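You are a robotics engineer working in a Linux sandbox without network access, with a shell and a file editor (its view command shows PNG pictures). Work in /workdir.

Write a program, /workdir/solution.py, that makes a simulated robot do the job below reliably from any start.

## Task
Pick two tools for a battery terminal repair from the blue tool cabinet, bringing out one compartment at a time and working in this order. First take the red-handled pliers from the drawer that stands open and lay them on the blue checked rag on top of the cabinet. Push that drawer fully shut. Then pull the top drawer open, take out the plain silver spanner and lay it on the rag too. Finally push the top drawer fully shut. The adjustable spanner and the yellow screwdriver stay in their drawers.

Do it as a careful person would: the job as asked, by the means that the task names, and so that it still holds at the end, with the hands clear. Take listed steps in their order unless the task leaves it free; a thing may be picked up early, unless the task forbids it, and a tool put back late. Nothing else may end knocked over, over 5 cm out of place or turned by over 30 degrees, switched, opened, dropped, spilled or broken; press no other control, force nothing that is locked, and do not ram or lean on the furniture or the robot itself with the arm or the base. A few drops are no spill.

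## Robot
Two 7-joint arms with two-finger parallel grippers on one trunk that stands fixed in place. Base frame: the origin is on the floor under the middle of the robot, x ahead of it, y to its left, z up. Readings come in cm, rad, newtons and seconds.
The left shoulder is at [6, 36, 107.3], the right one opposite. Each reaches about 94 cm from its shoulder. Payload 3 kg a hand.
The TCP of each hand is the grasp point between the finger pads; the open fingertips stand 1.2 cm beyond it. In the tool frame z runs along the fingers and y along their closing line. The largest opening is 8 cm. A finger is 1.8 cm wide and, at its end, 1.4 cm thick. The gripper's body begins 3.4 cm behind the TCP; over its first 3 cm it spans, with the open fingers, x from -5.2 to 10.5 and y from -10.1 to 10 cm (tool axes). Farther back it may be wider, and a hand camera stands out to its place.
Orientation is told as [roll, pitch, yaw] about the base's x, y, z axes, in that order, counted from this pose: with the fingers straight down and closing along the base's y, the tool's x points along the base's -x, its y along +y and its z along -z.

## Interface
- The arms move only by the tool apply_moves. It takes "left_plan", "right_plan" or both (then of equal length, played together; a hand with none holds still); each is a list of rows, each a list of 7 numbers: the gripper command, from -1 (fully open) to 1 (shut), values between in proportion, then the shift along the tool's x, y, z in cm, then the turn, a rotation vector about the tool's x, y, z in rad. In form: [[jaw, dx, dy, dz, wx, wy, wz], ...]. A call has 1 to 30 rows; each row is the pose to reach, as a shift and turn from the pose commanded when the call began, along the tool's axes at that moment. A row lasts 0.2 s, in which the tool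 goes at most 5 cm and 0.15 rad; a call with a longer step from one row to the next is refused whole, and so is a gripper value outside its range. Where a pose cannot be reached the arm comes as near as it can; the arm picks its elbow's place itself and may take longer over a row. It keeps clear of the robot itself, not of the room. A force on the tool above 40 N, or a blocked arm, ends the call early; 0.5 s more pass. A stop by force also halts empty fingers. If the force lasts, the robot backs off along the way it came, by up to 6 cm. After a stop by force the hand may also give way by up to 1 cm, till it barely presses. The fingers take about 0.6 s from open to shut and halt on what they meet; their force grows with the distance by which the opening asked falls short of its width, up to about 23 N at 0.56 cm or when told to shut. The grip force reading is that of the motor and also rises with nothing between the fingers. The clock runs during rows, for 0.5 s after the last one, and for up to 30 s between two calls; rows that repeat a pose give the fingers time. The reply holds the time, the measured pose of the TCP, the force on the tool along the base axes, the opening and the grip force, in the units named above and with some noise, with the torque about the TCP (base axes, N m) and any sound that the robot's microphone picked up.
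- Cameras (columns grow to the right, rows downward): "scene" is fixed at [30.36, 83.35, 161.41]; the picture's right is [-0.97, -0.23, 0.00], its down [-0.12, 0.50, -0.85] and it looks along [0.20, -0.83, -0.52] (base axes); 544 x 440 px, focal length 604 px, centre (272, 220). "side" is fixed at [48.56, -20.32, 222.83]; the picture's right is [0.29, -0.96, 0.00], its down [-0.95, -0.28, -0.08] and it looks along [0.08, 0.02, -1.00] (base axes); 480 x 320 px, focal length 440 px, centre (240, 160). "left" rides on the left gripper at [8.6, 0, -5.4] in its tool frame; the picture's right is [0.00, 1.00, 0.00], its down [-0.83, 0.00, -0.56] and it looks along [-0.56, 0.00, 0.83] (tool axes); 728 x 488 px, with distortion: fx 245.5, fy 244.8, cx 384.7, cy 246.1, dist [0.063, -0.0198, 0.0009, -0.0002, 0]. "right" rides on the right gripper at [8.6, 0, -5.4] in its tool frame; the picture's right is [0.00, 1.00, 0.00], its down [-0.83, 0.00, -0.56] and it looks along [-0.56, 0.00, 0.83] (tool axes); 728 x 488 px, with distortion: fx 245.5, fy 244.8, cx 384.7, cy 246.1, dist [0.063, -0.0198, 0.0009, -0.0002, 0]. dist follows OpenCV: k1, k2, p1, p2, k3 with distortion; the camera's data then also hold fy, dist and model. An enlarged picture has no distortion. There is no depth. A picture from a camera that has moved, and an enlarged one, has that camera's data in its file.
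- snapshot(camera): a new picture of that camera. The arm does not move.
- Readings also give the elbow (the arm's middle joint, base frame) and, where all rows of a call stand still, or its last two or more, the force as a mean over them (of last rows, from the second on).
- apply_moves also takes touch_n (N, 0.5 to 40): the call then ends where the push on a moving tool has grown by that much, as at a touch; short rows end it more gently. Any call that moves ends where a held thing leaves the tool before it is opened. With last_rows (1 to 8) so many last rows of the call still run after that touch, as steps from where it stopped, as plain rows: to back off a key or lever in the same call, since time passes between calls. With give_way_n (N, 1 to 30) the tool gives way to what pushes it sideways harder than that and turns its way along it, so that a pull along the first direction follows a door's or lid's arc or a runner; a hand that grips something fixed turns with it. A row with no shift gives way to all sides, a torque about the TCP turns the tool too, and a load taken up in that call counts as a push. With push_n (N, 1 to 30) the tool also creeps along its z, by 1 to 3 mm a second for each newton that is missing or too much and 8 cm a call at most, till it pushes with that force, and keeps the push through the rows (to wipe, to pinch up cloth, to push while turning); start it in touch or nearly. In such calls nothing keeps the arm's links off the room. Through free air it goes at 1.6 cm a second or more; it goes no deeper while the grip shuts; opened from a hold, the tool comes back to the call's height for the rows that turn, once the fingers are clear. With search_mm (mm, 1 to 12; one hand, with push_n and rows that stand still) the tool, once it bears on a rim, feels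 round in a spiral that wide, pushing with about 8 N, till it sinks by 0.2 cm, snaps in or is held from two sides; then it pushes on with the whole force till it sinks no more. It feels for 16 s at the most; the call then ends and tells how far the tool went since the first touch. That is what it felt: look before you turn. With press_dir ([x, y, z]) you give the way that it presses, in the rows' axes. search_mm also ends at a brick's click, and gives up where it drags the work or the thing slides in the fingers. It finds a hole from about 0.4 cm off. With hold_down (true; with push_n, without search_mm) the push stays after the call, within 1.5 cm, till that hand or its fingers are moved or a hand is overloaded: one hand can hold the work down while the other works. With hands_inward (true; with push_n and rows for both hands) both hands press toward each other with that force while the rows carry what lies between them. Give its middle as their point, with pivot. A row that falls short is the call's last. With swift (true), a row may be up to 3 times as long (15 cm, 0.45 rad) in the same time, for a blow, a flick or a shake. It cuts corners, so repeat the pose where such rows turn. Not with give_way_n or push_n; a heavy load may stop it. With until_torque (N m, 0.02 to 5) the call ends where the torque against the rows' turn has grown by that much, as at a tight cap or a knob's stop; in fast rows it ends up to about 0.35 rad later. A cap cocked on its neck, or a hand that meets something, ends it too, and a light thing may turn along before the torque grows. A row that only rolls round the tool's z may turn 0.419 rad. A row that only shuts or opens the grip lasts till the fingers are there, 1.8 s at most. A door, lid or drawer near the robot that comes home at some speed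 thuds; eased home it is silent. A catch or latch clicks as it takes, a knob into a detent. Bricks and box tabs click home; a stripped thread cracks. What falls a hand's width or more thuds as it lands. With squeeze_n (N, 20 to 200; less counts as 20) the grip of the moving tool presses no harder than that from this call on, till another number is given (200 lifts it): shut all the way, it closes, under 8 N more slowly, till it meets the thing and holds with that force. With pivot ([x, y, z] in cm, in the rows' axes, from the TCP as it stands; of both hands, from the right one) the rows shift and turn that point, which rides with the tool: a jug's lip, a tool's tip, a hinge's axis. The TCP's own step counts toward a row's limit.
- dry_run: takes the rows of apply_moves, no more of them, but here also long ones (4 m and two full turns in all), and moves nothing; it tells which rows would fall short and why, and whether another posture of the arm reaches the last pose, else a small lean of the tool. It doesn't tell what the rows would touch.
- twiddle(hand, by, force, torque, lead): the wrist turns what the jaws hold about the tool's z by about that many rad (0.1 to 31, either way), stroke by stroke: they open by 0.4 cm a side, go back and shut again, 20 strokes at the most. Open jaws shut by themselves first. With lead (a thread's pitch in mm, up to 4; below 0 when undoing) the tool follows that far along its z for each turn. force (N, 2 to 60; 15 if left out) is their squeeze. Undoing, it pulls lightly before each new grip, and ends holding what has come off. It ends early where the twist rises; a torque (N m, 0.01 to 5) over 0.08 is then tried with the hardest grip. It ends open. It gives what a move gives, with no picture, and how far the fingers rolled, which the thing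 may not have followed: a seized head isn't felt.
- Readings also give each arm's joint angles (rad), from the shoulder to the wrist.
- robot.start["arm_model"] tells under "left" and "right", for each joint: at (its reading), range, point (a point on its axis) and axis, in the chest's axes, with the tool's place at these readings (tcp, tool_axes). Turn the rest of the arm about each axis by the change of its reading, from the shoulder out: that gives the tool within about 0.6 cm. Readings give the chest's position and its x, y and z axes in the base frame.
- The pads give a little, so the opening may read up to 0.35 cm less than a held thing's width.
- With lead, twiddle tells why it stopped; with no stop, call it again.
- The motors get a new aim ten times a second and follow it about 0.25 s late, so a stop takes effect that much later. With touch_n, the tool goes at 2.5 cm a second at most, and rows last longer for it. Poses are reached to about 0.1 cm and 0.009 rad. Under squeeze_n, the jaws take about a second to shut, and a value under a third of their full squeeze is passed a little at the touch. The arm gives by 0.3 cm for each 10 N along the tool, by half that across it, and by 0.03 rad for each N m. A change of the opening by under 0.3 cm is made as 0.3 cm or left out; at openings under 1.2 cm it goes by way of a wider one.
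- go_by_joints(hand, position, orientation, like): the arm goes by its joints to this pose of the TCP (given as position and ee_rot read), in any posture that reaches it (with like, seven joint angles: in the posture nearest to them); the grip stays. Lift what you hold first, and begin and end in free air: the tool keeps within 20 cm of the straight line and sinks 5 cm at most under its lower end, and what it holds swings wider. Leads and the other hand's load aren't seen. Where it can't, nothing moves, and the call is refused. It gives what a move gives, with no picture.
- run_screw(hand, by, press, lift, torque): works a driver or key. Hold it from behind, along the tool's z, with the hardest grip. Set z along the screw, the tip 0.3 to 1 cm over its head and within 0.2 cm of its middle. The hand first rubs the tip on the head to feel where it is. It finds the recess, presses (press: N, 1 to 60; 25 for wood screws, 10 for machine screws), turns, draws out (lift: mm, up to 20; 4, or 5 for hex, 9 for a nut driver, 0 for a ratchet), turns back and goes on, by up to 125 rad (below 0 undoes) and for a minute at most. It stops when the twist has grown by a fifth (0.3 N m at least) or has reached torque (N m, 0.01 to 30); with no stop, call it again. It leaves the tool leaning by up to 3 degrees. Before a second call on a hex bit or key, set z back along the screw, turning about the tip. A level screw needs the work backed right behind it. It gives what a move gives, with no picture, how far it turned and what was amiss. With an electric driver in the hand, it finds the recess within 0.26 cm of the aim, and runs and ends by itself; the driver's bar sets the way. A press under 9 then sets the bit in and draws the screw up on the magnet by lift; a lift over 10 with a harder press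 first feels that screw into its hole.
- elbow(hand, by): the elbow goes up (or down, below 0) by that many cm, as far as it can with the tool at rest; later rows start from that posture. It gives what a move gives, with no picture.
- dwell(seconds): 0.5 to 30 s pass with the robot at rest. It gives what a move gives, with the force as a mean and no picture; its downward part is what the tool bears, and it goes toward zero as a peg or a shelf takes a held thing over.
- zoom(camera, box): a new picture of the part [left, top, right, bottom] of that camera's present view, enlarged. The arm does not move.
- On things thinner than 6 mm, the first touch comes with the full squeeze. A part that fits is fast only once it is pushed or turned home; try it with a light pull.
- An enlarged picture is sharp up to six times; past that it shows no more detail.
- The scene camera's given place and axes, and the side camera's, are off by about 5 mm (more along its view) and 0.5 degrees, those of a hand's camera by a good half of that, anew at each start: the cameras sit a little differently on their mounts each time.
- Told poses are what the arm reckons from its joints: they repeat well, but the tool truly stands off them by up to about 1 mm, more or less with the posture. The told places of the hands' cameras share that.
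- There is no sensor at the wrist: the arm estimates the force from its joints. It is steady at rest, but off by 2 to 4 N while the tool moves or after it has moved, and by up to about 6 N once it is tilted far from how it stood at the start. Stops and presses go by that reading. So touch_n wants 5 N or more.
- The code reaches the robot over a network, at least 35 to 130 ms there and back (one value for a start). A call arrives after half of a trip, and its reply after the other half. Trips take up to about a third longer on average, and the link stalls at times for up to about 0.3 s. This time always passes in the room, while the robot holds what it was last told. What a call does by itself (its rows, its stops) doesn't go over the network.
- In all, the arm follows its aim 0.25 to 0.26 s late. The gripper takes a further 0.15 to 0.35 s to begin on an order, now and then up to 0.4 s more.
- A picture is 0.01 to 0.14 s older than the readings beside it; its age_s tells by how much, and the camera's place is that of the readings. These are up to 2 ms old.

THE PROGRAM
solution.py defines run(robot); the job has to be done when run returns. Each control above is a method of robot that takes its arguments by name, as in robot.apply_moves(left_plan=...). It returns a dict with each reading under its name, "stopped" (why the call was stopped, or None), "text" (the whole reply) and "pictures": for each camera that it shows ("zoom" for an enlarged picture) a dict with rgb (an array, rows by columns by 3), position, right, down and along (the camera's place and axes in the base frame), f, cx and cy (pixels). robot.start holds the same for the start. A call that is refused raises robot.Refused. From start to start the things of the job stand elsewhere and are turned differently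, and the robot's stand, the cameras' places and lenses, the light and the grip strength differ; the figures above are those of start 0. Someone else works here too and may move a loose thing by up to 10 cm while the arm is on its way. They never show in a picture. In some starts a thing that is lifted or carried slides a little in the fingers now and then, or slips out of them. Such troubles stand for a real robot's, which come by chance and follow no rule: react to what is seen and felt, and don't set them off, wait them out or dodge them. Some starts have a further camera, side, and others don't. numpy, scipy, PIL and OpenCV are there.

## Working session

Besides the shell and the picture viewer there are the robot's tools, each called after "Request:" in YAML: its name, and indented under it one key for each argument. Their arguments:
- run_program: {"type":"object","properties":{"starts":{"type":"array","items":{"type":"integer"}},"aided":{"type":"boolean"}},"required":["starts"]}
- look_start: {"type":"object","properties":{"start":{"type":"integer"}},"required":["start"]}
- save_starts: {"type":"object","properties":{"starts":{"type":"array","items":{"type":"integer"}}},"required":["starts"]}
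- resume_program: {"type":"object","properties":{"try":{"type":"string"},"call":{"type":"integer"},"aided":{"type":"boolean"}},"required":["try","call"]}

Start 0 reads:
t: 0.0
left_position: [48.57, -0.56, 120.11]
left_ee_rot: [0.0, -0.002, 0.0]
left_ft_force: [0.0, 0.0, 0.0]
left_wrist_torque: [0.0, 0.0, 0.0]
left_width: 8.01
left_grasp_force: 0.1
left_joint angles: [0.595, -0.007, 0.113, 1.742, 0.0, 1.405, 0.71]
left_elbow: [12.09, 30.71, 139.01]
right_position: [52.23, -40.16, 118.56]
right_ee_rot: [0.0, 0.0, 0.001]
right_ft_force: [0.0, 0.0, 0.0]
right_wrist_torque: [0.0, 0.0, 0.0]
right_width: 8.01
right_grasp_force: 0.0
right_joint angles: [-0.066, -0.305, -0.021, 2.105, -0.007, 1.344, -0.087]
right_elbow: [4.28, -36.09, 139.91]
chest position: [-0.01, 0.01, 107.31]
chest axes: [[1.0, 0.0, 0.0], [0.0, 1.0, 0.0], [0.0, 0.0, 1.0]]
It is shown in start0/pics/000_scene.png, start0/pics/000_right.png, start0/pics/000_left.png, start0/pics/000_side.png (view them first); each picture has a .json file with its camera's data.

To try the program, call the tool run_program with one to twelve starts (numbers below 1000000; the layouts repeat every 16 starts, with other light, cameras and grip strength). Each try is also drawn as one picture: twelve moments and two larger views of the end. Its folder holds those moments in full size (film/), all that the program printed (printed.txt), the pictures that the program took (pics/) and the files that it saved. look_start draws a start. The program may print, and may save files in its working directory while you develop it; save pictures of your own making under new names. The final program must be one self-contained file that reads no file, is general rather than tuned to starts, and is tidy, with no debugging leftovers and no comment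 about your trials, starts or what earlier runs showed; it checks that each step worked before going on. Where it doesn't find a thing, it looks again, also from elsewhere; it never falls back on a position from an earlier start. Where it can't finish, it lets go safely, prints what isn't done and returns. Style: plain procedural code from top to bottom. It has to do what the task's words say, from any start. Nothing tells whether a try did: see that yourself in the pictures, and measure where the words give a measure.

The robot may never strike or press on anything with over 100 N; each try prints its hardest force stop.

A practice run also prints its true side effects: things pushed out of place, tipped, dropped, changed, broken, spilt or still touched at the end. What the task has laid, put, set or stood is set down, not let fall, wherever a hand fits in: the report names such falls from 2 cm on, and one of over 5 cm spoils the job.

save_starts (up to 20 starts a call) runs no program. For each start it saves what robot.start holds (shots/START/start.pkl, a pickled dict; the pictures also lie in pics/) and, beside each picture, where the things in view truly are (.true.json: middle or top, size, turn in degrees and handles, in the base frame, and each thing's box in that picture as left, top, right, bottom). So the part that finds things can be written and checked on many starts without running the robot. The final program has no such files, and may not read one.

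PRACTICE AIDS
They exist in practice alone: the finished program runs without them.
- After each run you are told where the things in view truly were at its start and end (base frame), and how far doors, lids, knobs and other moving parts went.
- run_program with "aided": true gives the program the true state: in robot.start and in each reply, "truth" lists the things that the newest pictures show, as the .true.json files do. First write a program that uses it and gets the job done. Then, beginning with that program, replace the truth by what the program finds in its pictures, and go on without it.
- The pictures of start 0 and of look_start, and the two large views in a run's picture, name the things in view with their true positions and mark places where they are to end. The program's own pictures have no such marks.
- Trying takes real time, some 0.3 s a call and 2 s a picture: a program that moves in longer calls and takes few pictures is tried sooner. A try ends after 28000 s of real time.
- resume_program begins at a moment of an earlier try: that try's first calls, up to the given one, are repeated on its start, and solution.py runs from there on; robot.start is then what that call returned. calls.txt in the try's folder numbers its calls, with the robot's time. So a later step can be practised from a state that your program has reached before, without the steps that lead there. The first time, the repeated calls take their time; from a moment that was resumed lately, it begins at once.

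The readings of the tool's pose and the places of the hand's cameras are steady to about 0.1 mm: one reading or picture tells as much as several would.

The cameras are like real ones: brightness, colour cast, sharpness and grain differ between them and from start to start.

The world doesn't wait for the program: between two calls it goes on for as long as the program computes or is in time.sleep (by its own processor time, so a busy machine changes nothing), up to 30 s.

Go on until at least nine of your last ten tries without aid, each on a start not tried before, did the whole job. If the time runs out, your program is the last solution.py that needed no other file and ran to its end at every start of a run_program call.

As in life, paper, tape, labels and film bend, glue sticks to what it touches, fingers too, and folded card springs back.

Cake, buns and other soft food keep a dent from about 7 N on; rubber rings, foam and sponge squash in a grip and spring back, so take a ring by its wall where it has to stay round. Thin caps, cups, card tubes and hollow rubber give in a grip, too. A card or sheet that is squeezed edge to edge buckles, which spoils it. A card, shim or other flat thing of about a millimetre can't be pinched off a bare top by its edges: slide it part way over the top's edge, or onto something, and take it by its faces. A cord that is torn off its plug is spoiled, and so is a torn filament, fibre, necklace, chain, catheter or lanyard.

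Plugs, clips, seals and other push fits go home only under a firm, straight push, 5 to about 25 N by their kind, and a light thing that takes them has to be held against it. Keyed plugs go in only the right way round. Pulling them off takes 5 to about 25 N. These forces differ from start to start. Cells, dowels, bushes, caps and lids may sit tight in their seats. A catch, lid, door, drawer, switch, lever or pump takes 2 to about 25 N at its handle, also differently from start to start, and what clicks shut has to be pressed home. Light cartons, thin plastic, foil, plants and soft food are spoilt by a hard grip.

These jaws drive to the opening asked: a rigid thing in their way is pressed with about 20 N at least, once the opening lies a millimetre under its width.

```bash
cd /workdir; ls -laR . | head -50; cat start0/pics/*.json; nproc; free -g; python3 -c "import cv2, scipy, numpy; print(cv2.__version__, scipy.__version__, numpy.__version__)"; pip list 2>/dev/null
```

```text
.:
total 16
drwxr-xr-x  4 agent agent 4096 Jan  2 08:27 .
drwxr-xr-x 22 root  root  4096 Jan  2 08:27 ..
drwxr-xr-x  2 agent agent 4096 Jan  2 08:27 pics
drwxr-xr-x  3 agent agent 4096 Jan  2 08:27 start0

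./pics:
total 8
drwxr-xr-x 2 agent agent 4096 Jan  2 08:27 .
drwxr-xr-x 4 agent agent 4096 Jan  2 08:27 ..

./start0:
total 12
drwxr-xr-x 3 agent agent 4096 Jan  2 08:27 .
drwxr-xr-x 4 agent agent 4096 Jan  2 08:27 ..
drwxr-xr-x 2 agent agent 4096 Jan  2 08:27 pics

./start0/pics:
total 1396
drwxr-xr-x 2 agent agent   4096 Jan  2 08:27 .
drwxr-xr-x 3 agent agent   4096 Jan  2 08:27 ..
-rw-r--r-- 1 agent agent    272 Jan  1  1970 000_left.json
-rw-r--r-- 1 agent agent 406849 Jan  1  1970 000_left.png
-rw-r--r-- 1 agent agent    272 Jan  1  1970 000_right.json
-rw-r--r-- 1 agent agent 400600 Jan  1  1970 000_right.png
-rw-r--r-- 1 agent agent    196 Jan  1  1970 000_scene.json
-rw-r--r-- 1 agent agent 364578 Jan  1  1970 000_scene.png
-rw-r--r-- 1 agent agent    196 Jan  1  1970 000_side.json
-rw-r--r-- 1 agent agent 222388 Jan  1  1970 000_side.png
{"position": [39.81, -0.55, 125.47], "right": [-0.0001, 1.0, -0.0002], "down": [0.8258, 0.0003, 0.564], "along": [0.5639, -0.0002, -0.8258], "f": 245.5, "cx": 384.7, "cy": 246.1, "fy": 244.8, "dist": [0.063, -0.0198, 0.0009, -0.0002, 0], "model": "radial", "age_s": 0.029}{"position": [43.55, -40.14, 123.9], "right": [-0.0016, 1.0, -0.0004], "down": [0.8269, 0.0015, 0.5624], "along": [0.5624, 0.0006, -0.8269], "f": 245.5, "cx": 384.7, "cy": 246.1, "fy": 244.8, "dist": [0.063, -0.0198, 0.0009, -0.0002, 0], "model": "radial", "age_s": 0.026}{"position": [30.36, 83.35, 161.41], "right": [-0.9724, -0.2332, 0.0], "down": [-0.121, 0.5044, -0.8549], "along": [0.1994, -0.8314, -0.5187], "f": 604.4, "cx": 272.0, "cy": 220.0, "age_s": 0.026}{"position": [48.56, -20.32, 222.83], "right": [0.2854, -0.9584, 0.0], "down": [-0.955, -0.2844, -0.0845], "along": [0.0809, 0.0241, -0.9964], "f": 439.6, "cx": 240.0, "cy": 160.0, "age_s": 0.033}2
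               total        used        free      shared  buff/cache   available
Mem:               3           0           3           0           0           3
Swap:              0           0           0
4.12.0 1.16.1 2.3.5
```

View /workdir/start0/pics/000_scene.png

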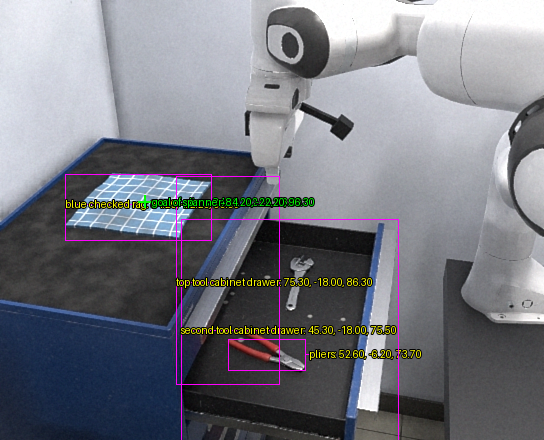

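View /workdir/start0/pics/000_right.png

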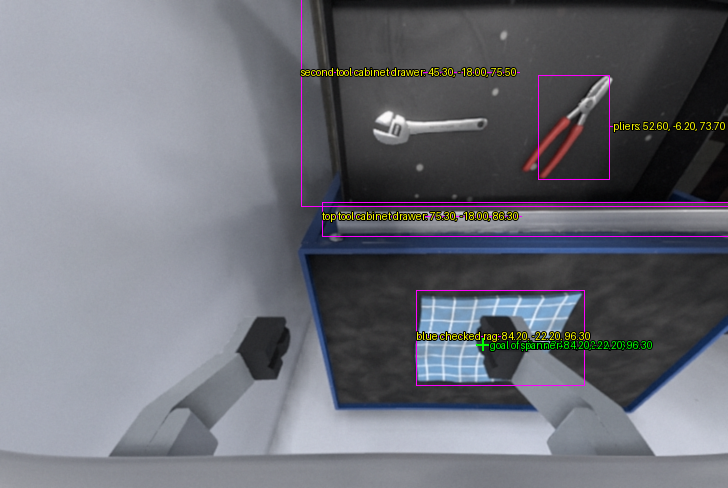

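View /workdir/start0/pics/000_left.png

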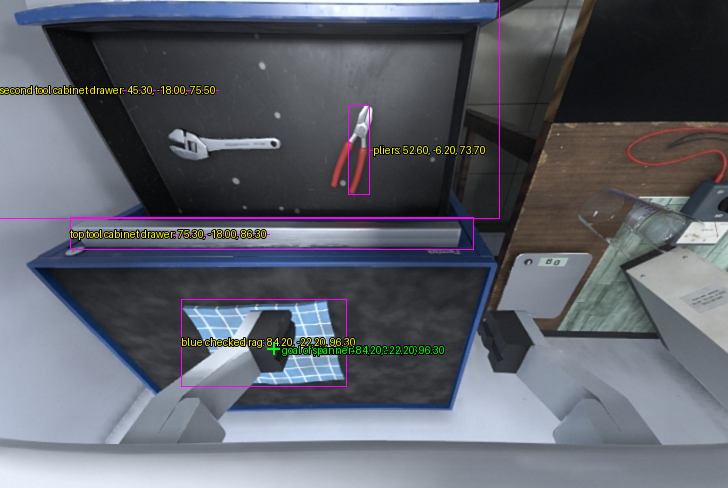

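View /workdir/start0/pics/000_side.png

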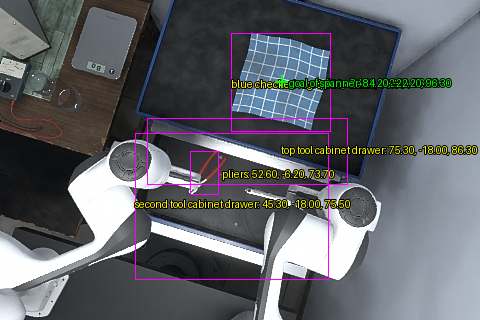

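Request:
save_starts:
  starts: [0,1,2,3,4,5,6,7,8,9,10,11,12,13,14,15,16,17,18,19]

```text
shots/0: start.pkl, pics/000_scene.true.json, pics/000_right.true.json, pics/000_left.true.json, pics/000_side.true.json
shots/1: start.pkl, pics/000_scene.true.json, pics/000_right.true.json, pics/000_left.true.json, pics/000_side.true.json
shots/2: start.pkl, pics/000_scene.true.json, pics/000_right.true.json, pics/000_left.true.json, pics/000_side.true.json
shots/3: start.pkl, pics/000_scene.true.json, pics/000_right.true.json, pics/000_left.true.json, pics/000_side.true.json
shots/4: start.pkl, pics/000_scene.true.json, pics/000_right.true.json, pics/000_left.true.json, pics/000_side.true.json
shots/5: start.pkl, pics/000_scene.true.json, pics/000_right.true.json, pics/000_left.true.json, pics/000_side.true.json
shots/6: start.pkl, pics/000_scene.true.json, pics/000_right.true.json, pics/000_left.true.json, pics/000_side.true.json
shots/7: start.pkl, pics/000_scene.true.json, pics/000_right.true.json, pics/000_left.true.json, pics/000_side.true.json
shots/8: start.pkl, pics/000_scene.true.json, pics/000_right.true.json, pics/000_left.true.json, pics/000_side.true.json
shots/9: start.pkl, pics/000_scene.true.json, pics/000_right.true.json, pics/000_left.true.json, pics/000_side.true.json
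shots/10: start.pkl, pics/000_scene.true.json, pics/000_right.true.json, pics/000_left.true.json, pics/000_side.true.json
shots/11: start.pkl, pics/000_scene.true.json, pics/000_right.true.json, pics/000_left.true.json, pics/000_side.true.json
shots/12: start.pkl, pics/000_scene.true.json, pics/000_right.true.json, pics/000_left.true.json, pics/000_side.true.json
shots/13: start.pkl, pics/000_scene.true.json, pics/000_right.true.json, pics/000_left.true.json, pics/000_side.true.json
shots/14: start.pkl, pics/000_scene.true.json, pics/000_right.true.json, pics/000_left.true.json, pics/000_side.true.json
shots/15: start.pkl, pics/000_scene.true.json, pics/000_right.true.json, pics/000_left.true.json, pics/000_side.true.json
shots/16: start.pkl, pics/000_scene.true.json, pics/000_right.true.json, pics/000_left.true.json, pics/000_side.true.json
shots/17: start.pkl, pics/000_scene.true.json, pics/000_right.true.json, pics/000_left.true.json, pics/000_side.true.json
shots/18: start.pkl, pics/000_scene.true.json, pics/000_right.true.json, pics/000_left.true.json, pics/000_side.true.json
shots/19: start.pkl, pics/000_scene.true.json, pics/000_right.true.json, pics/000_left.true.json, pics/000_side.true.json
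```

```bash
cd /workdir; ls shots/0 shots/0/pics; cat shots/0/pics/000_right.true.json; echo; cat shots/0/pics/000_scene.true.json; python3 -c "
import pickle, numpy as np
s=pickle.load(open('shots/0/start.pkl','rb'))
for k,v in s.items():
    if k=='pictures':
        for c,p in v.items(): print(c,{a:(b.shape if a=='rgb' else b) for a,b in p.items()})
    else: print(k,repr(v))
"
```

```text
shots/0:
pics
start.pkl

shots/0/pics:
000_left.json
000_left.png
000_left.true.json
000_right.json
000_right.png
000_right.true.json
000_scene.json
000_scene.png
000_scene.true.json
000_side.json
000_side.png
000_side.true.json
{"time_s": 0.0, "things": [{"name": "pliers", "centre": [52.6, -6.2, 73.7], "size": [17.3, 4.0, 1.6], "yaw": 158.0, "tilt": 1, "foot_top_z": [72.7, 74.6], "handles": [[56.1, -8.4, 73.6]], "box": [538, 75, 609, 179]}, {"name": "blue checked rag", "centre": [84.2, -22.2, 96.3], "corners": [[96.5, -33.4, 96.3], [95.3, -9.5, 96.3], [71.1, -10.5, 96.3], [72.3, -34.4, 96.3]], "top_z": 96.5, "own_corners": [[71.1, -10.5, 96.3], [72.3, -34.4, 96.3], [96.5, -33.4, 96.3], [95.3, -9.5, 96.3]], "lies_open": 1.0, "box": [416, 290, 584, 385]}, {"name": "second tool cabinet drawer", "centre": [45.3, -18.0, 75.5], "handles": [[29.3, -18.0, 80.4]], "moves": "slides", "axis": [-1.0, 0.0, 0.0], "now": 30.0, "shut_open": [0.0, 37.5], "box": [301, -60, 823, 206]}, {"name": "top tool cabinet drawer", "centre": [75.3, -18.0, 86.3], "handles": [[59.3, -18.0, 91.2]], "moves": "slides", "axis": [-1.0, 0.0, 0.0], "now": 0.0, "shut_open": [0.0, 37.5], "box": [322, 202, 763, 236]}]}
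{"time_s": 0.0, "things": [{"name": "pliers", "centre": [52.6, -6.2, 73.7], "size": [17.3, 4.0, 1.6], "yaw": 158.0, "tilt": 1, "foot_top_z": [72.7, 74.6], "handles": [[56.1, -8.4, 73.6]], "box": [228, 339, 305, 370]}, {"name": "blue checked rag", "centre": [84.2, -22.2, 96.3], "corners": [[96.5, -33.4, 96.3], [95.3, -9.5, 96.3], [71.1, -10.5, 96.3], [72.3, -34.4, 96.3]], "top_z": 96.5, "own_corners": [[71.1, -10.5, 96.3], [72.3, -34.4, 96.3], [96.5, -33.4, 96.3], [95.3, -9.5, 96.3]], "lies_open": 1.0, "box": [65, 174, 211, 240]}, {"name": "second tool cabinet drawer", "centre": [45.3, -18.0, 75.5], "handles": [[29.3, -18.0, 80.4]], "moves": "slides", "axis": [-1.0, 0.0, 0.0], "now": 30.0, "shut_open": [0.0, 37.5], "box": [181, 219, 398, 440]}, {"name": "top tool cabinet drawer", "centre": [75.3, -18.0, 86.3], "handles": [[59.3, -18.0, 91.2]], "moves": "slides", "axis": [-1.0, 0.0, 0.0], "now": 0.0, "shut_open": [0.0, 37.5], "box": [176, 176, 279, 384]}]}stopped None
text 't: 0.0\nleft_position: [48.57, -0.56, 120.11]\nleft_ee_rot: [0.0, -0.002, 0.0]\nleft_ft_force: [0.0, 0.0, 0.0]\nleft_wrist_torque: [0.0, 0.0, 0.0]\nleft_width: 8.01\nleft_grasp_force: 0.1\nleft_joint angles: [0.595, -0.007, 0.113, 1.742, 0.0, 1.405, 0.71]\nleft_elbow: [12.09, 30.71, 139.01]\nright_position: [52.23, -40.16, 118.56]\nright_ee_rot: [0.0, 0.0, 0.001]\nright_ft_force: [0.0, 0.0, 0.0]\nright_wrist_torque: [0.0, 0.0, 0.0]\nright_width: 8.01\nright_grasp_force: 0.0\nright_joint angles: [-0.066, -0.305, -0.021, 2.105, -0.007, 1.344, -0.087]\nright_elbow: [4.28, -36.09, 139.91]\nchest position: [-0.01, 0.01, 107.31]\nchest axes: [[1.0, 0.0, 0.0], [0.0, 1.0, 0.0], [0.0, 0.0, 1.0]]'
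t 0.0
left_position [48.57, -0.56, 120.11]
left_ee_rot [0.0, -0.002, 0.0]
left_ft_force [0.0, 0.0, 0.0]
left_wrist_torque [0.0, 0.0, 0.0]
left_width 8.01
left_grasp_force 0.1
left_joint angles [0.595, -0.007, 0.113, 1.742, 0.0, 1.405, 0.71]
left_elbow [12.09, 30.71, 139.01]
right_position [52.23, -40.16, 118.56]
right_ee_rot [0.0, 0.0, 0.001]
right_ft_force [0.0, 0.0, 0.0]
right_wrist_torque [0.0, 0.0, 0.0]
right_width 8.01
right_grasp_force 0.0
right_joint angles [-0.066, -0.305, -0.021, 2.105, -0.007, 1.344, -0.087]
right_elbow [4.28, -36.09, 139.91]
chest position [-0.01, 0.01, 107.31]
chest axes [[1.0, 0.0, 0.0], [0.0, 1.0, 0.0], [0.0, 0.0, 1.0]]
scene {'position': array([ 30.36,  83.35, 161.41]), 'right': array([-0.9724, -0.2332,  0.    ]), 'down': array([-0.121 ,  0.5044, -0.8549]), 'along': array([ 0.1994, -0.8314, -0.5187]), 'f': 604.4, 'cx': 272.0, 'cy': 220.0, 'age_s': 0.026, 'rgb': (440, 544, 3)}
right {'position': array([ 43.55, -40.14, 123.9 ]), 'right': array([-1.6e-03,  1.0e+00, -4.0e-04]), 'down': array([0.8269, 0.0015, 0.5624]), 'along': array([ 5.624e-01,  6.000e-04, -8.269e-01]), 'f': 245.5, 'cx': 384.7, 'cy': 246.1, 'fy': 244.8, 'dist': array([ 0.063 , -0.0198,  0.0009, -0.0002,  0.    ]), 'model': 'radial', 'age_s': 0.026, 'rgb': (488, 728, 3)}
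left {'position': array([ 39.81,  -0.55, 125.47]), 'right': array([-1.e-04,  1.e+00, -2.e-04]), 'down': array([8.258e-01, 3.000e-04, 5.640e-01]), 'along': array([ 5.639e-01, -2.000e-04, -8.258e-01]), 'f': 245.5, 'cx': 384.7, 'cy': 246.1, 'fy': 244.8, 'dist': array([ 0.063 , -0.0198,  0.0009, -0.0002,  0.    ]), 'model': 'radial', 'age_s': 0.029, 'rgb': (488, 728, 3)}
side {'position': array([ 48.56, -20.32, 222.83]), 'right': array([ 0.2854, -0.9584,  0.    ]), 'down': array([-0.955 , -0.2844, -0.0845]), 'along': array([ 0.0809,  0.0241, -0.9964]), 'f': 439.6, 'cx': 240.0, 'cy': 160.0, 'age_s': 0.033, 'rgb': (320, 480, 3)}
arm_model {'left': {'at': [0.59551, -0.00646, 0.11414, 1.74184, -0.00087, 1.40516, 0.7107], 'range': [[-2.86234, 2.86234], [-1.72788, 1.72788], [-2.86234, 2.86234], [0.10472, 3.03687], [-2.86234, 2.86234], [-0.57596, 3.12414], [-3.64774, 2.07694]], 'point': [[6.0, 36.0, 0.0], [6.0, 36.0, 0.0], [5.83, 36.11, 31.6], [12.09, 30.74, 31.65], [41.85, 5.17, 33.5], [41.85, 5.17, 33.5], [48.54, -0.55, 22.81]], 'axis': [[0.0, 0.0, -1.0], [0.5609, 0.8279, 0.0], [0.0054, -0.0036, -1.0], [0.6516, 0.7586, 0.0007], [-0.7484, 0.6427, 0.1639], [0.6517, 0.7585, 0.0016], [-0.0017, -0.0006, 1.0]], 'slides': [False, False, False, False, False, False, False], 'tcp': [48.56, -0.55, 12.81], 'tool_axes': [[-1.0, -0.0008, -0.0017], [-0.0008, 1.0, 0.0006], [0.0017, 0.0006, -1.0]]}, 'right': {'at': [-0.0665, -0.30613, -0.02042, 2.10487, -0.00628, 1.34303, -0.08709], 'range': [[-2.86234, 2.86234], [-1.72788, 1.72788], [-2.86234, 2.86234], [0.10472, 3.03687], [-2.86234, 2.86234], [-0.57596, 3.12414], [-3.64774, 2.07694]], 'point': [[6.0, -36.0, 0.0], [6.0, -36.0, 0.0], [-3.5, -35.37, 30.13], [4.33, -36.06, 32.62], [43.46, -39.43, 31.98], [43.46, -39.43, 31.98], [52.23, -40.17, 21.27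]], 'axis': [[0.0, 0.0, 1.0], [0.0665, 0.9978, 0.0], [-0.3007, 0.02, 0.9535], [0.0859, 0.9963, 0.0062], [0.9707, -0.0823, -0.226], [0.0845, 0.9964, 0.0001], [-0.0002, 0.0001, -1.0]], 'slides': [False, False, False, False, False, False, False], 'tcp': [52.22, -40.17, 11.27], 'tool_axes': [[-1.0, -0.0025, 0.0002], [-0.0025, 1.0, 0.0001], [-0.0002, 0.0001, -1.0]]}}
```

```bash
cd /workdir; python3 -c "
import pickle, json, glob, numpy as np
for i in range(20):
    s=pickle.load(open(f'shots/{i}/start.pkl','rb'))
    print('==',i,list(s['pictures']),s['left_position'],s['right_position'],s['chest position'], s['pictures']['scene']['position'], s['pictures']['left']['f'],s['pictures']['left']['rgb'].shape)
    seen={}
    for f in glob.glob(f'shots/{i}/pics/*.true.json'):
        d=json.load(open(f))
        if isinstance(d,dict): d=d.get('things',d)
        for t in d:
            seen[t['name'] if isinstance(t,dict) else t]=t if isinstance(t,dict) else d[t]
    for k,v in seen.items(): print('   ',k,{a:b for a,b in v.items() if a not in('box','name')})
"
```

```text
== 0 ['scene', 'right', 'left', 'side'] [48.57, -0.56, 120.11] [52.23, -40.16, 118.56] [-0.01, 0.01, 107.31] [ 30.36  83.35 161.41] 245.5 (488, 728, 3)
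    pliers {'centre': [52.6, -6.2, 73.7], 'size': [17.3, 4.0, 1.6], 'yaw': 158.0, 'tilt': 1, 'foot_top_z': [72.7, 74.6], 'handles': [[56.1, -8.4, 73.6]]}
    blue checked rag {'centre': [84.2, -22.2, 96.3], 'corners': [[96.5, -33.4, 96.3], [95.3, -9.5, 96.3], [71.1, -10.5, 96.3], [72.3, -34.4, 96.3]], 'top_z': 96.5, 'own_corners': [[71.1, -10.5, 96.3], [72.3, -34.4, 96.3], [96.5, -33.4, 96.3], [95.3, -9.5, 96.3]], 'lies_open': 1.0}
    second tool cabinet drawer {'centre': [45.3, -18.0, 75.5], 'handles': [[29.3, -18.0, 80.4]], 'moves': 'slides', 'axis': [-1.0, 0.0, 0.0], 'now': 30.0, 'shut_open': [0.0, 37.5]}
    top tool cabinet drawer {'centre': [75.3, -18.0, 86.3], 'handles': [[59.3, -18.0, 91.2]], 'moves': 'slides', 'axis': [-1.0, 0.0, 0.0], 'now': 0.0, 'shut_open': [0.0, 37.5]}
== 1 ['scene', 'right', 'left', 'side'] [56.23, 13.09, 124.32] [48.4, -32.32, 123.77] [-0.01, 0.01, 107.29] [ 60.28  86.14 169.57] 245.5 (488, 728, 3)
    pliers {'centre': [64.4, 1.8, 73.7], 'size': [17.3, 4.0, 1.6], 'yaw': -135.0, 'tilt': 1, 'foot_top_z': [72.7, 74.6], 'handles': [[67.8, 4.1, 73.6]]}
    blue checked rag {'centre': [94.2, -17.2, 96.3], 'corners': [[106.5, -28.4, 96.3], [105.3, -4.5, 96.3], [81.1, -5.5, 96.3], [82.3, -29.4, 96.3]], 'top_z': 96.5, 'own_corners': [[81.1, -5.5, 96.3], [82.3, -29.4, 96.3], [106.5, -28.4, 96.3], [105.3, -4.5, 96.3]], 'lies_open': 1.0}
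    second tool cabinet drawer {'centre': [55.3, -13.0, 75.5], 'handles': [[39.3, -13.0, 80.4]], 'moves': 'slides', 'axis': [-1.0, 0.0, 0.0], 'now': 30.0, 'shut_open': [0.0, 37.5]}
    top tool cabinet drawer {'centre': [85.3, -13.0, 86.3], 'handles': [[69.3, -13.0, 91.2]], 'moves': 'slides', 'axis': [-1.0, 0.0, 0.0], 'now': 0.0, 'shut_open': [0.0, 37.5]}
== 2 ['scene', 'right', 'left', 'side'] [53.71, 17.39, 116.77] [43.12, -29.5, 118.37] [-0.01, -0.0, 107.3] [ 38.14  78.64 144.55] 245.5 (488, 728, 3)
    pliers {'centre': [46.1, 15.0, 73.7], 'size': [17.3, 4.0, 1.6], 'yaw': 136.0, 'tilt': 1, 'foot_top_z': [72.7, 74.6], 'handles': [[48.5, 11.7, 73.6]]}
    blue checked rag {'centre': [84.2, -12.2, 96.3], 'corners': [[96.5, -23.4, 96.3], [95.3, 0.5, 96.3], [71.1, -0.5, 96.3], [72.3, -24.4, 96.3]], 'top_z': 96.5, 'own_corners': [[71.1, -0.5, 96.3], [72.3, -24.4, 96.3], [96.5, -23.4, 96.3], [95.3, 0.5, 96.3]], 'lies_open': 1.0}
    second tool cabinet drawer {'centre': [45.3, -8.0, 75.5], 'handles': [[29.3, -8.0, 80.4]], 'moves': 'slides', 'axis': [-1.0, 0.0, 0.0], 'now': 30.0, 'shut_open': [0.0, 37.5]}
    top tool cabinet drawer {'centre': [75.3, -8.0, 86.3], 'handles': [[59.3, -8.0, 91.2]], 'moves': 'slides', 'axis': [-1.0, 0.0, 0.0], 'now': 0.0, 'shut_open': [0.0, 37.5]}
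== 3 ['scene', 'right', 'left', 'side'] [59.49, 14.03, 116.37] [52.52, -25.96, 124.96] [-0.01, -0.0, 107.29] [ 29.46  64.97 161.86] 245.5 (488, 728, 3)
    pliers {'centre': [64.6, -2.4, 73.7], 'size': [17.3, 4.0, 1.6], 'yaw': -29.0, 'tilt': 1, 'foot_top_z': [72.7, 74.6], 'handles': [[61.5, 0.2, 73.6]]}
    blue checked rag {'centre': [94.2, -12.2, 96.3], 'corners': [[106.4, -23.4, 96.3], [105.3, 0.5, 96.3], [81.1, -0.5, 96.3], [82.3, -24.4, 96.3]], 'top_z': 96.5, 'own_corners': [[81.1, -0.5, 96.3], [82.3, -24.4, 96.3], [106.4, -23.4, 96.3], [105.3, 0.5, 96.3]], 'lies_open': 1.0}
    second tool cabinet drawer {'centre': [55.3, -8.0, 75.5], 'handles': [[39.3, -8.0, 80.4]], 'moves': 'slides', 'axis': [-1.0, 0.0, 0.0], 'now': 30.0, 'shut_open': [0.0, 37.5]}
    top tool cabinet drawer {'centre': [85.3, -8.0, 86.3], 'handles': [[69.3, -8.0, 91.2]], 'moves': 'slides', 'axis': [-1.0, 0.0, 0.0], 'now': 0.0, 'shut_open': [0.0, 37.5]}
== 4 ['scene', 'right', 'left', 'side'] [65.3, 17.26, 118.41] [53.21, -37.08, 121.05] [0.01, 0.0, 107.28] [ 67.29  99.2  168.33] 245.5 (488, 728, 3)
    pliers {'centre': [50.3, -3.8, 73.7], 'size': [17.3, 4.0, 1.6], 'yaw': -65.0, 'tilt': 1, 'foot_top_z': [72.7, 74.6], 'handles': [[49.2, 0.2, 73.6]]}
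    blue checked rag {'centre': [94.2, -12.2, 96.3], 'corners': [[106.5, -23.4, 96.3], [105.3, 0.5, 96.3], [81.1, -0.5, 96.3], [82.3, -24.4, 96.3]], 'top_z': 96.5, 'own_corners': [[81.1, -0.5, 96.3], [82.3, -24.4, 96.3], [106.5, -23.4, 96.3], [105.3, 0.5, 96.3]], 'lies_open': 1.0}
    second tool cabinet drawer {'centre': [55.3, -8.0, 75.5], 'handles': [[39.3, -8.0, 80.4]], 'moves': 'slides', 'axis': [-1.0, 0.0, 0.0], 'now': 30.0, 'shut_open': [0.0, 37.5]}
    top tool cabinet drawer {'centre': [85.3, -8.0, 86.3], 'handles': [[69.3, -8.0, 91.2]], 'moves': 'slides', 'axis': [-1.0, 0.0, 0.0], 'now': 0.0, 'shut_open': [0.0, 37.5]}
== 5 ['scene', 'right', 'left', 'side'] [52.48, 5.73, 118.75] [40.41, -32.96, 120.32] [0.01, 0.01, 107.3] [ 31.8  124.43 198.56] 245.5 (488, 728, 3)
    pliers {'centre': [67.5, -5.6, 73.7], 'size': [17.3, 4.0, 1.6], 'yaw': -73.0, 'tilt': 1, 'foot_top_z': [72.7, 74.6], 'handles': [[67.0, -1.5, 73.6]]}
    blue checked rag {'centre': [94.2, -17.2, 96.3], 'corners': [[106.4, -28.4, 96.3], [105.3, -4.5, 96.3], [81.1, -5.5, 96.3], [82.3, -29.4, 96.3]], 'top_z': 96.5, 'own_corners': [[81.1, -5.5, 96.3], [82.3, -29.4, 96.3], [106.4, -28.4, 96.3], [105.3, -4.5, 96.3]], 'lies_open': 1.0}
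    second tool cabinet drawer {'centre': [55.3, -13.0, 75.5], 'handles': [[39.3, -13.0, 80.4]], 'moves': 'slides', 'axis': [-1.0, 0.0, 0.0], 'now': 30.0, 'shut_open': [0.0, 37.5]}
    top tool cabinet drawer {'centre': [85.3, -13.0, 86.3], 'handles': [[69.3, -13.0, 91.2]], 'moves': 'slides', 'axis': [-1.0, 0.0, 0.0], 'now': 0.0, 'shut_open': [0.0, 37.5]}
== 6 ['scene', 'right', 'left', 'side'] [52.56, 6.59, 122.7] [41.66, -30.58, 120.24] [-0.0, -0.01, 107.29] [ 58.63  56.41 157.24] 245.5 (488, 728, 3)
    pliers {'centre': [52.8, 4.8, 73.7], 'size': [17.3, 4.0, 1.6], 'yaw': 42.0, 'tilt': 1, 'foot_top_z': [72.7, 74.6], 'handles': [[49.3, 2.7, 73.6]]}
    blue checked rag {'centre': [89.2, -17.2, 96.3], 'corners': [[101.5, -28.4, 96.3], [100.3, -4.5, 96.3], [76.1, -5.5, 96.3], [77.3, -29.4, 96.3]], 'top_z': 96.5, 'own_corners': [[76.1, -5.5, 96.3], [77.3, -29.4, 96.3], [101.5, -28.4, 96.3], [100.3, -4.5, 96.3]], 'lies_open': 1.0}
    second tool cabinet drawer {'centre': [50.3, -13.0, 75.5], 'handles': [[34.3, -13.0, 80.4]], 'moves': 'slides', 'axis': [-1.0, 0.0, 0.0], 'now': 30.0, 'shut_open': [0.0, 37.5]}
    top tool cabinet drawer {'centre': [80.3, -13.0, 86.3], 'handles': [[64.3, -13.0, 91.2]], 'moves': 'slides', 'axis': [-1.0, 0.0, 0.0], 'now': 0.0, 'shut_open': [0.0, 37.5]}
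== 7 ['scene', 'right', 'left', 'side'] [66.94, 19.09, 120.95] [54.5, -32.78, 117.76] [0.0, 0.0, 107.32] [ 53.64  53.08 166.5 ] 245.5 (488, 728, 3)
    pliers {'centre': [69.7, 3.1, 73.7], 'size': [17.3, 4.0, 1.6], 'yaw': -48.0, 'tilt': 1, 'foot_top_z': [72.7, 74.6], 'handles': [[67.6, 6.6, 73.6]]}
    blue checked rag {'centre': [94.2, -12.2, 96.3], 'corners': [[106.5, -23.4, 96.3], [105.3, 0.5, 96.3], [81.1, -0.5, 96.3], [82.3, -24.4, 96.3]], 'top_z': 96.5, 'own_corners': [[81.1, -0.5, 96.3], [82.3, -24.4, 96.3], [106.5, -23.4, 96.3], [105.3, 0.5, 96.3]], 'lies_open': 1.0}
    second tool cabinet drawer {'centre': [55.3, -8.0, 75.5], 'handles': [[39.3, -8.0, 80.4]], 'moves': 'slides', 'axis': [-1.0, 0.0, 0.0], 'now': 30.0, 'shut_open': [0.0, 37.5]}
    top tool cabinet drawer {'centre': [85.3, -8.0, 86.3], 'handles': [[69.3, -8.0, 91.2]], 'moves': 'slides', 'axis': [-1.0, 0.0, 0.0], 'now': 0.0, 'shut_open': [0.0, 37.5]}
== 8 ['scene', 'right', 'left', 'side'] [64.63, 16.35, 114.51] [46.77, -25.55, 118.41] [0.01, 0.0, 107.3] [ 37.91  85.82 192.65] 245.5 (488, 728, 3)
    pliers {'centre': [52.1, 5.8, 73.7], 'size': [17.3, 4.0, 1.6], 'yaw': -16.0, 'tilt': 1, 'foot_top_z': [72.7, 74.6], 'handles': [[48.4, 7.7, 73.6]]}
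    blue checked rag {'centre': [84.2, -12.2, 96.3], 'corners': [[96.4, -23.4, 96.3], [95.3, 0.5, 96.3], [71.1, -0.5, 96.3], [72.3, -24.4, 96.3]], 'top_z': 96.5, 'own_corners': [[71.1, -0.5, 96.3], [72.3, -24.4, 96.3], [96.4, -23.4, 96.3], [95.3, 0.5, 96.3]], 'lies_open': 1.0}
    second tool cabinet drawer {'centre': [45.3, -8.0, 75.5], 'handles': [[29.3, -8.0, 80.4]], 'moves': 'slides', 'axis': [-1.0, 0.0, 0.0], 'now': 30.0, 'shut_open': [0.0, 37.5]}
    top tool cabinet drawer {'centre': [75.3, -8.0, 86.3], 'handles': [[59.3, -8.0, 91.2]], 'moves': 'slides', 'axis': [-1.0, 0.0, 0.0], 'now': 0.0, 'shut_open': [0.0, 37.5]}
    digital scale tare button {'centre': [75.4, 42.5, 79.9], 'handles': [[75.4, 42.5, 80.1]], 'moves': 'slides', 'axis': [0.0, 0.0, -1.0], 'now': -0.0, 'shut_open': [0.0, 0.2]}
== 9 ['scene', 'right', 'left', 'side'] [33.26, 4.58, 117.78] [44.91, -28.9, 121.3] [-0.0, 0.0, 107.3] [  2.14  82.15 171.09] 245.5 (488, 728, 3)
    pliers {'centre': [41.3, 5.5, 73.7], 'size': [17.3, 4.0, 1.6], 'yaw': 123.0, 'tilt': 1, 'foot_top_z': [72.7, 74.6], 'handles': [[42.8, 1.7, 73.6]]}
    blue checked rag {'centre': [84.2, -12.2, 96.3], 'corners': [[96.5, -23.4, 96.3], [95.3, 0.5, 96.3], [71.1, -0.5, 96.3], [72.3, -24.4, 96.3]], 'top_z': 96.5, 'own_corners': [[71.1, -0.5, 96.3], [72.3, -24.4, 96.3], [96.5, -23.4, 96.3], [95.3, 0.5, 96.3]], 'lies_open': 1.0}
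    second tool cabinet drawer {'centre': [45.3, -8.0, 75.5], 'handles': [[29.3, -8.0, 80.4]], 'moves': 'slides', 'axis': [-1.0, 0.0, 0.0], 'now': 30.0, 'shut_open': [0.0, 37.5]}
    top tool cabinet drawer {'centre': [75.3, -8.0, 86.3], 'handles': [[59.3, -8.0, 91.2]], 'moves': 'slides', 'axis': [-1.0, 0.0, 0.0], 'now': 0.0, 'shut_open': [0.0, 37.5]}
== 10 ['scene', 'right', 'left', 'side'] [47.6, 9.28, 123.02] [51.27, -27.1, 116.03] [-0.0, -0.01, 107.29] [ 45.91  50.06 176.78] 245.5 (488, 728, 3)
    pliers {'centre': [57.7, 9.0, 73.7], 'size': [17.3, 4.0, 1.6], 'yaw': 116.0, 'tilt': 1, 'foot_top_z': [72.7, 74.6], 'handles': [[58.8, 5.0, 73.6]]}
    blue checked rag {'centre': [94.2, -12.2, 96.3], 'corners': [[106.4, -23.4, 96.3], [105.3, 0.5, 96.3], [81.1, -0.5, 96.3], [82.3, -24.4, 96.3]], 'top_z': 96.5, 'own_corners': [[81.1, -0.5, 96.3], [82.3, -24.4, 96.3], [106.4, -23.4, 96.3], [105.3, 0.5, 96.3]], 'lies_open': 1.0}
    second tool cabinet drawer {'centre': [55.3, -8.0, 75.5], 'handles': [[39.3, -8.0, 80.4]], 'moves': 'slides', 'axis': [-1.0, 0.0, 0.0], 'now': 30.0, 'shut_open': [0.0, 37.5]}
    top tool cabinet drawer {'centre': [85.3, -8.0, 86.3], 'handles': [[69.3, -8.0, 91.2]], 'moves': 'slides', 'axis': [-1.0, 0.0, 0.0], 'now': 0.0, 'shut_open': [0.0, 37.5]}
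    adjustable spanner {'centre': [61.1, -21.9, 73.7], 'size': [20.8, 5.6, 1.5], 'yaw': -88.0, 'tilt': 0, 'foot_top_z': [72.9, 74.4], 'handles': [[61.1, -18.2, 73.4]]}
== 11 ['scene', 'right', 'left', 'side'] [57.19, 13.41, 123.78] [50.71, -31.5, 120.68] [-0.0, -0.0, 107.28] [ 21.2   63.94 155.31] 245.5 (488, 728, 3)
    pliers {'centre': [53.2, 8.1, 73.7], 'size': [17.3, 4.0, 1.6], 'yaw': 150.0, 'tilt': 1, 'foot_top_z': [72.7, 74.6], 'handles': [[56.3, 5.4, 73.6]]}
    blue checked rag {'centre': [84.2, -12.2, 96.3], 'corners': [[96.5, -23.4, 96.3], [95.3, 0.5, 96.3], [71.1, -0.5, 96.3], [72.3, -24.4, 96.3]], 'top_z': 96.5, 'own_corners': [[71.1, -0.5, 96.3], [72.3, -24.4, 96.3], [96.5, -23.4, 96.3], [95.3, 0.5, 96.3]], 'lies_open': 1.0}
    second tool cabinet drawer {'centre': [45.3, -8.0, 75.5], 'handles': [[29.3, -8.0, 80.4]], 'moves': 'slides', 'axis': [-1.0, 0.0, 0.0], 'now': 30.0, 'shut_open': [0.0, 37.5]}
    top tool cabinet drawer {'centre': [75.3, -8.0, 86.3], 'handles': [[59.3, -8.0, 91.2]], 'moves': 'slides', 'axis': [-1.0, 0.0, 0.0], 'now': 0.0, 'shut_open': [0.0, 37.5]}
== 12 ['scene', 'right', 'left', 'side'] [51.09, 10.31, 120.19] [50.96, -31.58, 116.84] [-0.0, -0.0, 107.3] [ 30.03 116.56 196.47] 245.5 (488, 728, 3)
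    pliers {'centre': [56.7, -3.5, 73.7], 'size': [17.3, 4.0, 1.6], 'yaw': 15.0, 'tilt': 1, 'foot_top_z': [72.7, 74.6], 'handles': [[52.6, -3.8, 73.6]]}
    blue checked rag {'centre': [84.2, -12.2, 96.3], 'corners': [[96.4, -23.4, 96.3], [95.3, 0.5, 96.3], [71.1, -0.5, 96.3], [72.3, -24.4, 96.3]], 'top_z': 96.5, 'own_corners': [[71.1, -0.5, 96.3], [72.3, -24.4, 96.3], [96.4, -23.4, 96.3], [95.3, 0.5, 96.3]], 'lies_open': 1.0}
    second tool cabinet drawer {'centre': [45.3, -8.0, 75.5], 'handles': [[29.3, -8.0, 80.4]], 'moves': 'slides', 'axis': [-1.0, 0.0, 0.0], 'now': 30.0, 'shut_open': [0.0, 37.5]}
    top tool cabinet drawer {'centre': [75.3, -8.0, 86.3], 'handles': [[59.3, -8.0, 91.2]], 'moves': 'slides', 'axis': [-1.0, 0.0, 0.0], 'now': 0.0, 'shut_open': [0.0, 37.5]}
    adjustable spanner {'centre': [51.1, -21.9, 73.7], 'size': [20.8, 5.6, 1.5], 'yaw': -88.0, 'tilt': 0, 'foot_top_z': [72.9, 74.4], 'handles': [[51.1, -18.2, 73.4]]}
== 13 ['scene', 'right', 'left', 'side'] [58.28, 14.4, 116.89] [53.47, -27.92, 118.1] [-0.01, -0.01, 107.32] [ 53.57  69.56 196.91] 245.5 (488, 728, 3)
    pliers {'centre': [71.8, 13.1, 73.7], 'size': [17.3, 4.0, 1.6], 'yaw': 36.0, 'tilt': 1, 'foot_top_z': [72.7, 74.6], 'handles': [[68.1, 11.4, 73.6]]}
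    blue checked rag {'centre': [94.2, -12.2, 96.3], 'corners': [[106.5, -23.4, 96.3], [105.3, 0.5, 96.3], [81.1, -0.5, 96.3], [82.3, -24.4, 96.3]], 'top_z': 96.5, 'own_corners': [[81.1, -0.5, 96.3], [82.3, -24.4, 96.3], [106.5, -23.4, 96.3], [105.3, 0.5, 96.3]], 'lies_open': 1.0}
    second tool cabinet drawer {'centre': [55.3, -8.0, 75.5], 'handles': [[39.3, -8.0, 80.4]], 'moves': 'slides', 'axis': [-1.0, 0.0, 0.0], 'now': 30.0, 'shut_open': [0.0, 37.5]}
    top tool cabinet drawer {'centre': [85.3, -8.0, 86.3], 'handles': [[69.3, -8.0, 91.2]], 'moves': 'slides', 'axis': [-1.0, 0.0, 0.0], 'now': 0.0, 'shut_open': [0.0, 37.5]}
== 14 ['scene', 'right', 'left', 'side'] [37.65, 48.47, 121.31] [48.45, 2.54, 124.25] [-0.0, -0.0, 107.32] [-26.9   88.4  187.34] 245.5 (488, 728, 3)
    pliers {'centre': [44.6, 36.1, 73.7], 'size': [17.3, 4.0, 1.6], 'yaw': 104.0, 'tilt': 1, 'foot_top_z': [72.7, 74.6], 'handles': [[44.9, 32.0, 73.6]]}
    blue checked rag {'centre': [82.3, 58.0, 96.3], 'corners': [[98.8, 58.8, 96.3], [81.1, 74.8, 96.3], [64.8, 57.0, 96.3], [82.5, 41.0, 96.3]], 'top_z': 96.5, 'own_corners': [[64.8, 57.0, 96.3], [82.5, 41.0, 96.3], [98.8, 58.8, 96.3], [81.1, 74.8, 96.3]], 'lies_open': 1.0}
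    second tool cabinet drawer {'centre': [51.8, 33.4, 75.5], 'handles': [[40.5, 22.1, 80.4]], 'moves': 'slides', 'axis': [-0.71, -0.71, 0.0], 'now': 30.0, 'shut_open': [0.0, 37.5]}
    top tool cabinet drawer {'centre': [73.0, 54.7, 86.3], 'handles': [[61.7, 43.4, 91.2]], 'moves': 'slides', 'axis': [-0.71, -0.71, 0.0], 'now': 0.0, 'shut_open': [0.0, 37.5]}
== 15 ['scene', 'right', 'left', 'side'] [53.28, 16.54, 115.75] [45.93, -24.78, 120.24] [-0.01, 0.01, 107.29] [ 46.46  70.08 148.53] 245.5 (488, 728, 3)
    pliers {'centre': [58.6, 11.7, 73.7], 'size': [17.3, 4.0, 1.6], 'yaw': -30.0, 'tilt': 1, 'foot_top_z': [72.7, 74.6], 'handles': [[55.5, 14.4, 73.6]]}
    blue checked rag {'centre': [84.2, -12.2, 96.3], 'corners': [[96.5, -23.4, 96.3], [95.3, 0.5, 96.3], [71.1, -0.5, 96.3], [72.3, -24.4, 96.3]], 'top_z': 96.5, 'own_corners': [[71.1, -0.5, 96.3], [72.3, -24.4, 96.3], [96.5, -23.4, 96.3], [95.3, 0.5, 96.3]], 'lies_open': 1.0}
    second tool cabinet drawer {'centre': [45.3, -8.0, 75.5], 'handles': [[29.3, -8.0, 80.4]], 'moves': 'slides', 'axis': [-1.0, 0.0, 0.0], 'now': 30.0, 'shut_open': [0.0, 37.5]}
    top tool cabinet drawer {'centre': [75.3, -8.0, 86.3], 'handles': [[59.3, -8.0, 91.2]], 'moves': 'slides', 'axis': [-1.0, 0.0, 0.0], 'now': 0.0, 'shut_open': [0.0, 37.5]}
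== 16 ['scene', 'right', 'left', 'side'] [62.72, 5.58, 118.89] [40.83, -44.99, 115.31] [-0.01, -0.01, 107.28] [ 32.84  51.33 144.05] 245.5 (488, 728, 3)
    pliers {'centre': [52.6, -6.2, 73.7], 'size': [17.3, 4.0, 1.6], 'yaw': 158.0, 'tilt': 1, 'foot_top_z': [72.7, 74.6], 'handles': [[56.1, -8.4, 73.6]]}
    blue checked rag {'centre': [84.2, -22.2, 96.3], 'corners': [[96.4, -33.4, 96.3], [95.3, -9.5, 96.3], [71.1, -10.5, 96.3], [72.3, -34.4, 96.3]], 'top_z': 96.5, 'own_corners': [[71.1, -10.5, 96.3], [72.3, -34.4, 96.3], [96.4, -33.4, 96.3], [95.3, -9.5, 96.3]], 'lies_open': 1.0}
    second tool cabinet drawer {'centre': [45.2, -18.0, 75.5], 'handles': [[29.3, -18.0, 80.4]], 'moves': 'slides', 'axis': [-1.0, 0.0, 0.0], 'now': 30.0, 'shut_open': [0.0, 37.5]}
    top tool cabinet drawer {'centre': [75.2, -18.0, 86.3], 'handles': [[59.3, -18.0, 91.2]], 'moves': 'slides', 'axis': [-1.0, 0.0, 0.0], 'now': 0.0, 'shut_open': [0.0, 37.5]}
    adjustable spanner {'centre': [51.1, -31.9, 73.7], 'size': [20.8, 5.6, 1.5], 'yaw': -88.0, 'tilt': 0, 'foot_top_z': [72.9, 74.4], 'handles': [[51.1, -28.2, 73.4]]}
== 17 ['scene', 'right', 'left', 'side'] [52.64, 3.99, 114.56] [42.23, -34.16, 115.34] [0.01, 0.01, 107.32] [ 59.2   54.96 149.12] 245.5 (488, 728, 3)
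    pliers {'centre': [64.4, 1.8, 73.7], 'size': [17.3, 4.0, 1.6], 'yaw': -135.0, 'tilt': 1, 'foot_top_z': [72.7, 74.6], 'handles': [[67.8, 4.1, 73.6]]}
    blue checked rag {'centre': [94.2, -17.2, 96.3], 'corners': [[106.5, -28.4, 96.3], [105.3, -4.5, 96.3], [81.1, -5.5, 96.3], [82.3, -29.4, 96.3]], 'top_z': 96.5, 'own_corners': [[81.1, -5.5, 96.3], [82.3, -29.4, 96.3], [106.5, -28.4, 96.3], [105.3, -4.5, 96.3]], 'lies_open': 1.0}
    second tool cabinet drawer {'centre': [55.3, -13.0, 75.5], 'handles': [[39.3, -13.0, 80.4]], 'moves': 'slides', 'axis': [-1.0, 0.0, 0.0], 'now': 30.0, 'shut_open': [0.0, 37.5]}
    top tool cabinet drawer {'centre': [85.3, -13.0, 86.3], 'handles': [[69.3, -13.0, 91.2]], 'moves': 'slides', 'axis': [-1.0, 0.0, 0.0], 'now': 0.0, 'shut_open': [0.0, 37.5]}
== 18 ['scene', 'right', 'left', 'side'] [67.15, 18.73, 115.28] [54.16, -26.44, 124.26] [-0.01, -0.0, 107.31] [ 97.6  -26.74 174.45] 245.5 (488, 728, 3)
    pliers {'centre': [46.1, 15.0, 73.7], 'size': [17.3, 4.0, 1.6], 'yaw': 136.0, 'tilt': 1, 'foot_top_z': [72.7, 74.6], 'handles': [[48.5, 11.7, 73.6]]}
    blue checked rag {'centre': [84.2, -12.2, 96.3], 'corners': [[96.4, -23.4, 96.3], [95.3, 0.5, 96.3], [71.1, -0.5, 96.3], [72.3, -24.4, 96.3]], 'top_z': 96.5, 'own_corners': [[71.1, -0.5, 96.3], [72.3, -24.4, 96.3], [96.4, -23.4, 96.3], [95.3, 0.5, 96.3]], 'lies_open': 1.0}
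    second tool cabinet drawer {'centre': [45.3, -8.0, 75.5], 'handles': [[29.3, -8.0, 80.4]], 'moves': 'slides', 'axis': [-1.0, 0.0, 0.0], 'now': 30.0, 'shut_open': [0.0, 37.5]}
    top tool cabinet drawer {'centre': [75.3, -8.0, 86.3], 'handles': [[59.3, -8.0, 91.2]], 'moves': 'slides', 'axis': [-1.0, 0.0, 0.0], 'now': 0.0, 'shut_open': [0.0, 37.5]}
    digital scale tare button {'centre': [75.4, 42.5, 79.9], 'handles': [[75.4, 42.5, 80.1]], 'moves': 'slides', 'axis': [0.0, 0.0, -1.0], 'now': -0.0, 'shut_open': [0.0, 0.2]}
== 19 ['scene', 'right', 'left', 'side'] [64.33, 21.6, 121.92] [53.33, -26.15, 120.41] [-0.01, -0.01, 107.31] [ 45.31  80.69 154.2 ] 245.5 (488, 728, 3)
    pliers {'centre': [64.6, -2.4, 73.7], 'size': [17.3, 4.0, 1.6], 'yaw': -29.0, 'tilt': 1, 'foot_top_z': [72.7, 74.6], 'handles': [[61.5, 0.2, 73.6]]}
    blue checked rag {'centre': [94.2, -12.2, 96.3], 'corners': [[106.4, -23.4, 96.3], [105.3, 0.5, 96.3], [81.1, -0.5, 96.3], [82.3, -24.4, 96.3]], 'top_z': 96.5, 'own_corners': [[81.1, -0.5, 96.3], [82.3, -24.4, 96.3], [106.4, -23.4, 96.3], [105.3, 0.5, 96.3]], 'lies_open': 1.0}
    second tool cabinet drawer {'centre': [55.3, -8.0, 75.5], 'handles': [[39.3, -8.0, 80.4]], 'moves': 'slides', 'axis': [-1.0, 0.0, 0.0], 'now': 30.0, 'shut_open': [0.0, 37.5]}
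    top tool cabinet drawer {'centre': [85.3, -8.0, 86.3], 'handles': [[69.3, -8.0, 91.2]], 'moves': 'slides', 'axis': [-1.0, 0.0, 0.0], 'now': 0.0, 'shut_open': [0.0, 37.5]}
```

```bash
cd /workdir; mkdir -p tmp; cat > mont.py <<'E'
import sys, numpy as np
from PIL import Image, ImageDraw
def mont(files,out,cols=3,w=None,labels=None):
    ims=[Image.open(f).convert('RGB') if isinstance(f,str) else Image.fromarray(f) for f in files]
    if w: ims=[i.resize((w,int(i.height*w/i.width)),Image.LANCZOS) for i in ims]
    W=max(i.width for i in ims);H=max(i.height for i in ims)
    rows=(len(ims)+cols-1)//cols
    M=Image.new('RGB',(W*cols,H*rows))
    for k,i in enumerate(ims):
        M.paste(i,(k%cols*W,k//cols*H))
        lab=labels[k] if labels else (files[k][-40:] if isinstance(files[k],str) else str(k))
        ImageDraw.Draw(M).text((k%cols*W+3,k//cols*H+3),lab,fill=(255,255,0))
    M.save(out)
if __name__=='__main__':
    mont(sys.argv[4:],sys.argv[1],int(sys.argv[2]),int(sys.argv[3]) or None)
E
python3 mont.py tmp/a.png 4 480 shots/{0..15}/pics/000_scene.png
python3 mont.py tmp/b.png 4 500 shots/{0..15}/pics/000_right.png
python3 mont.py tmp/c.png 4 500 shots/{0..15}/pics/000_left.png
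```

```text
(no output)
```

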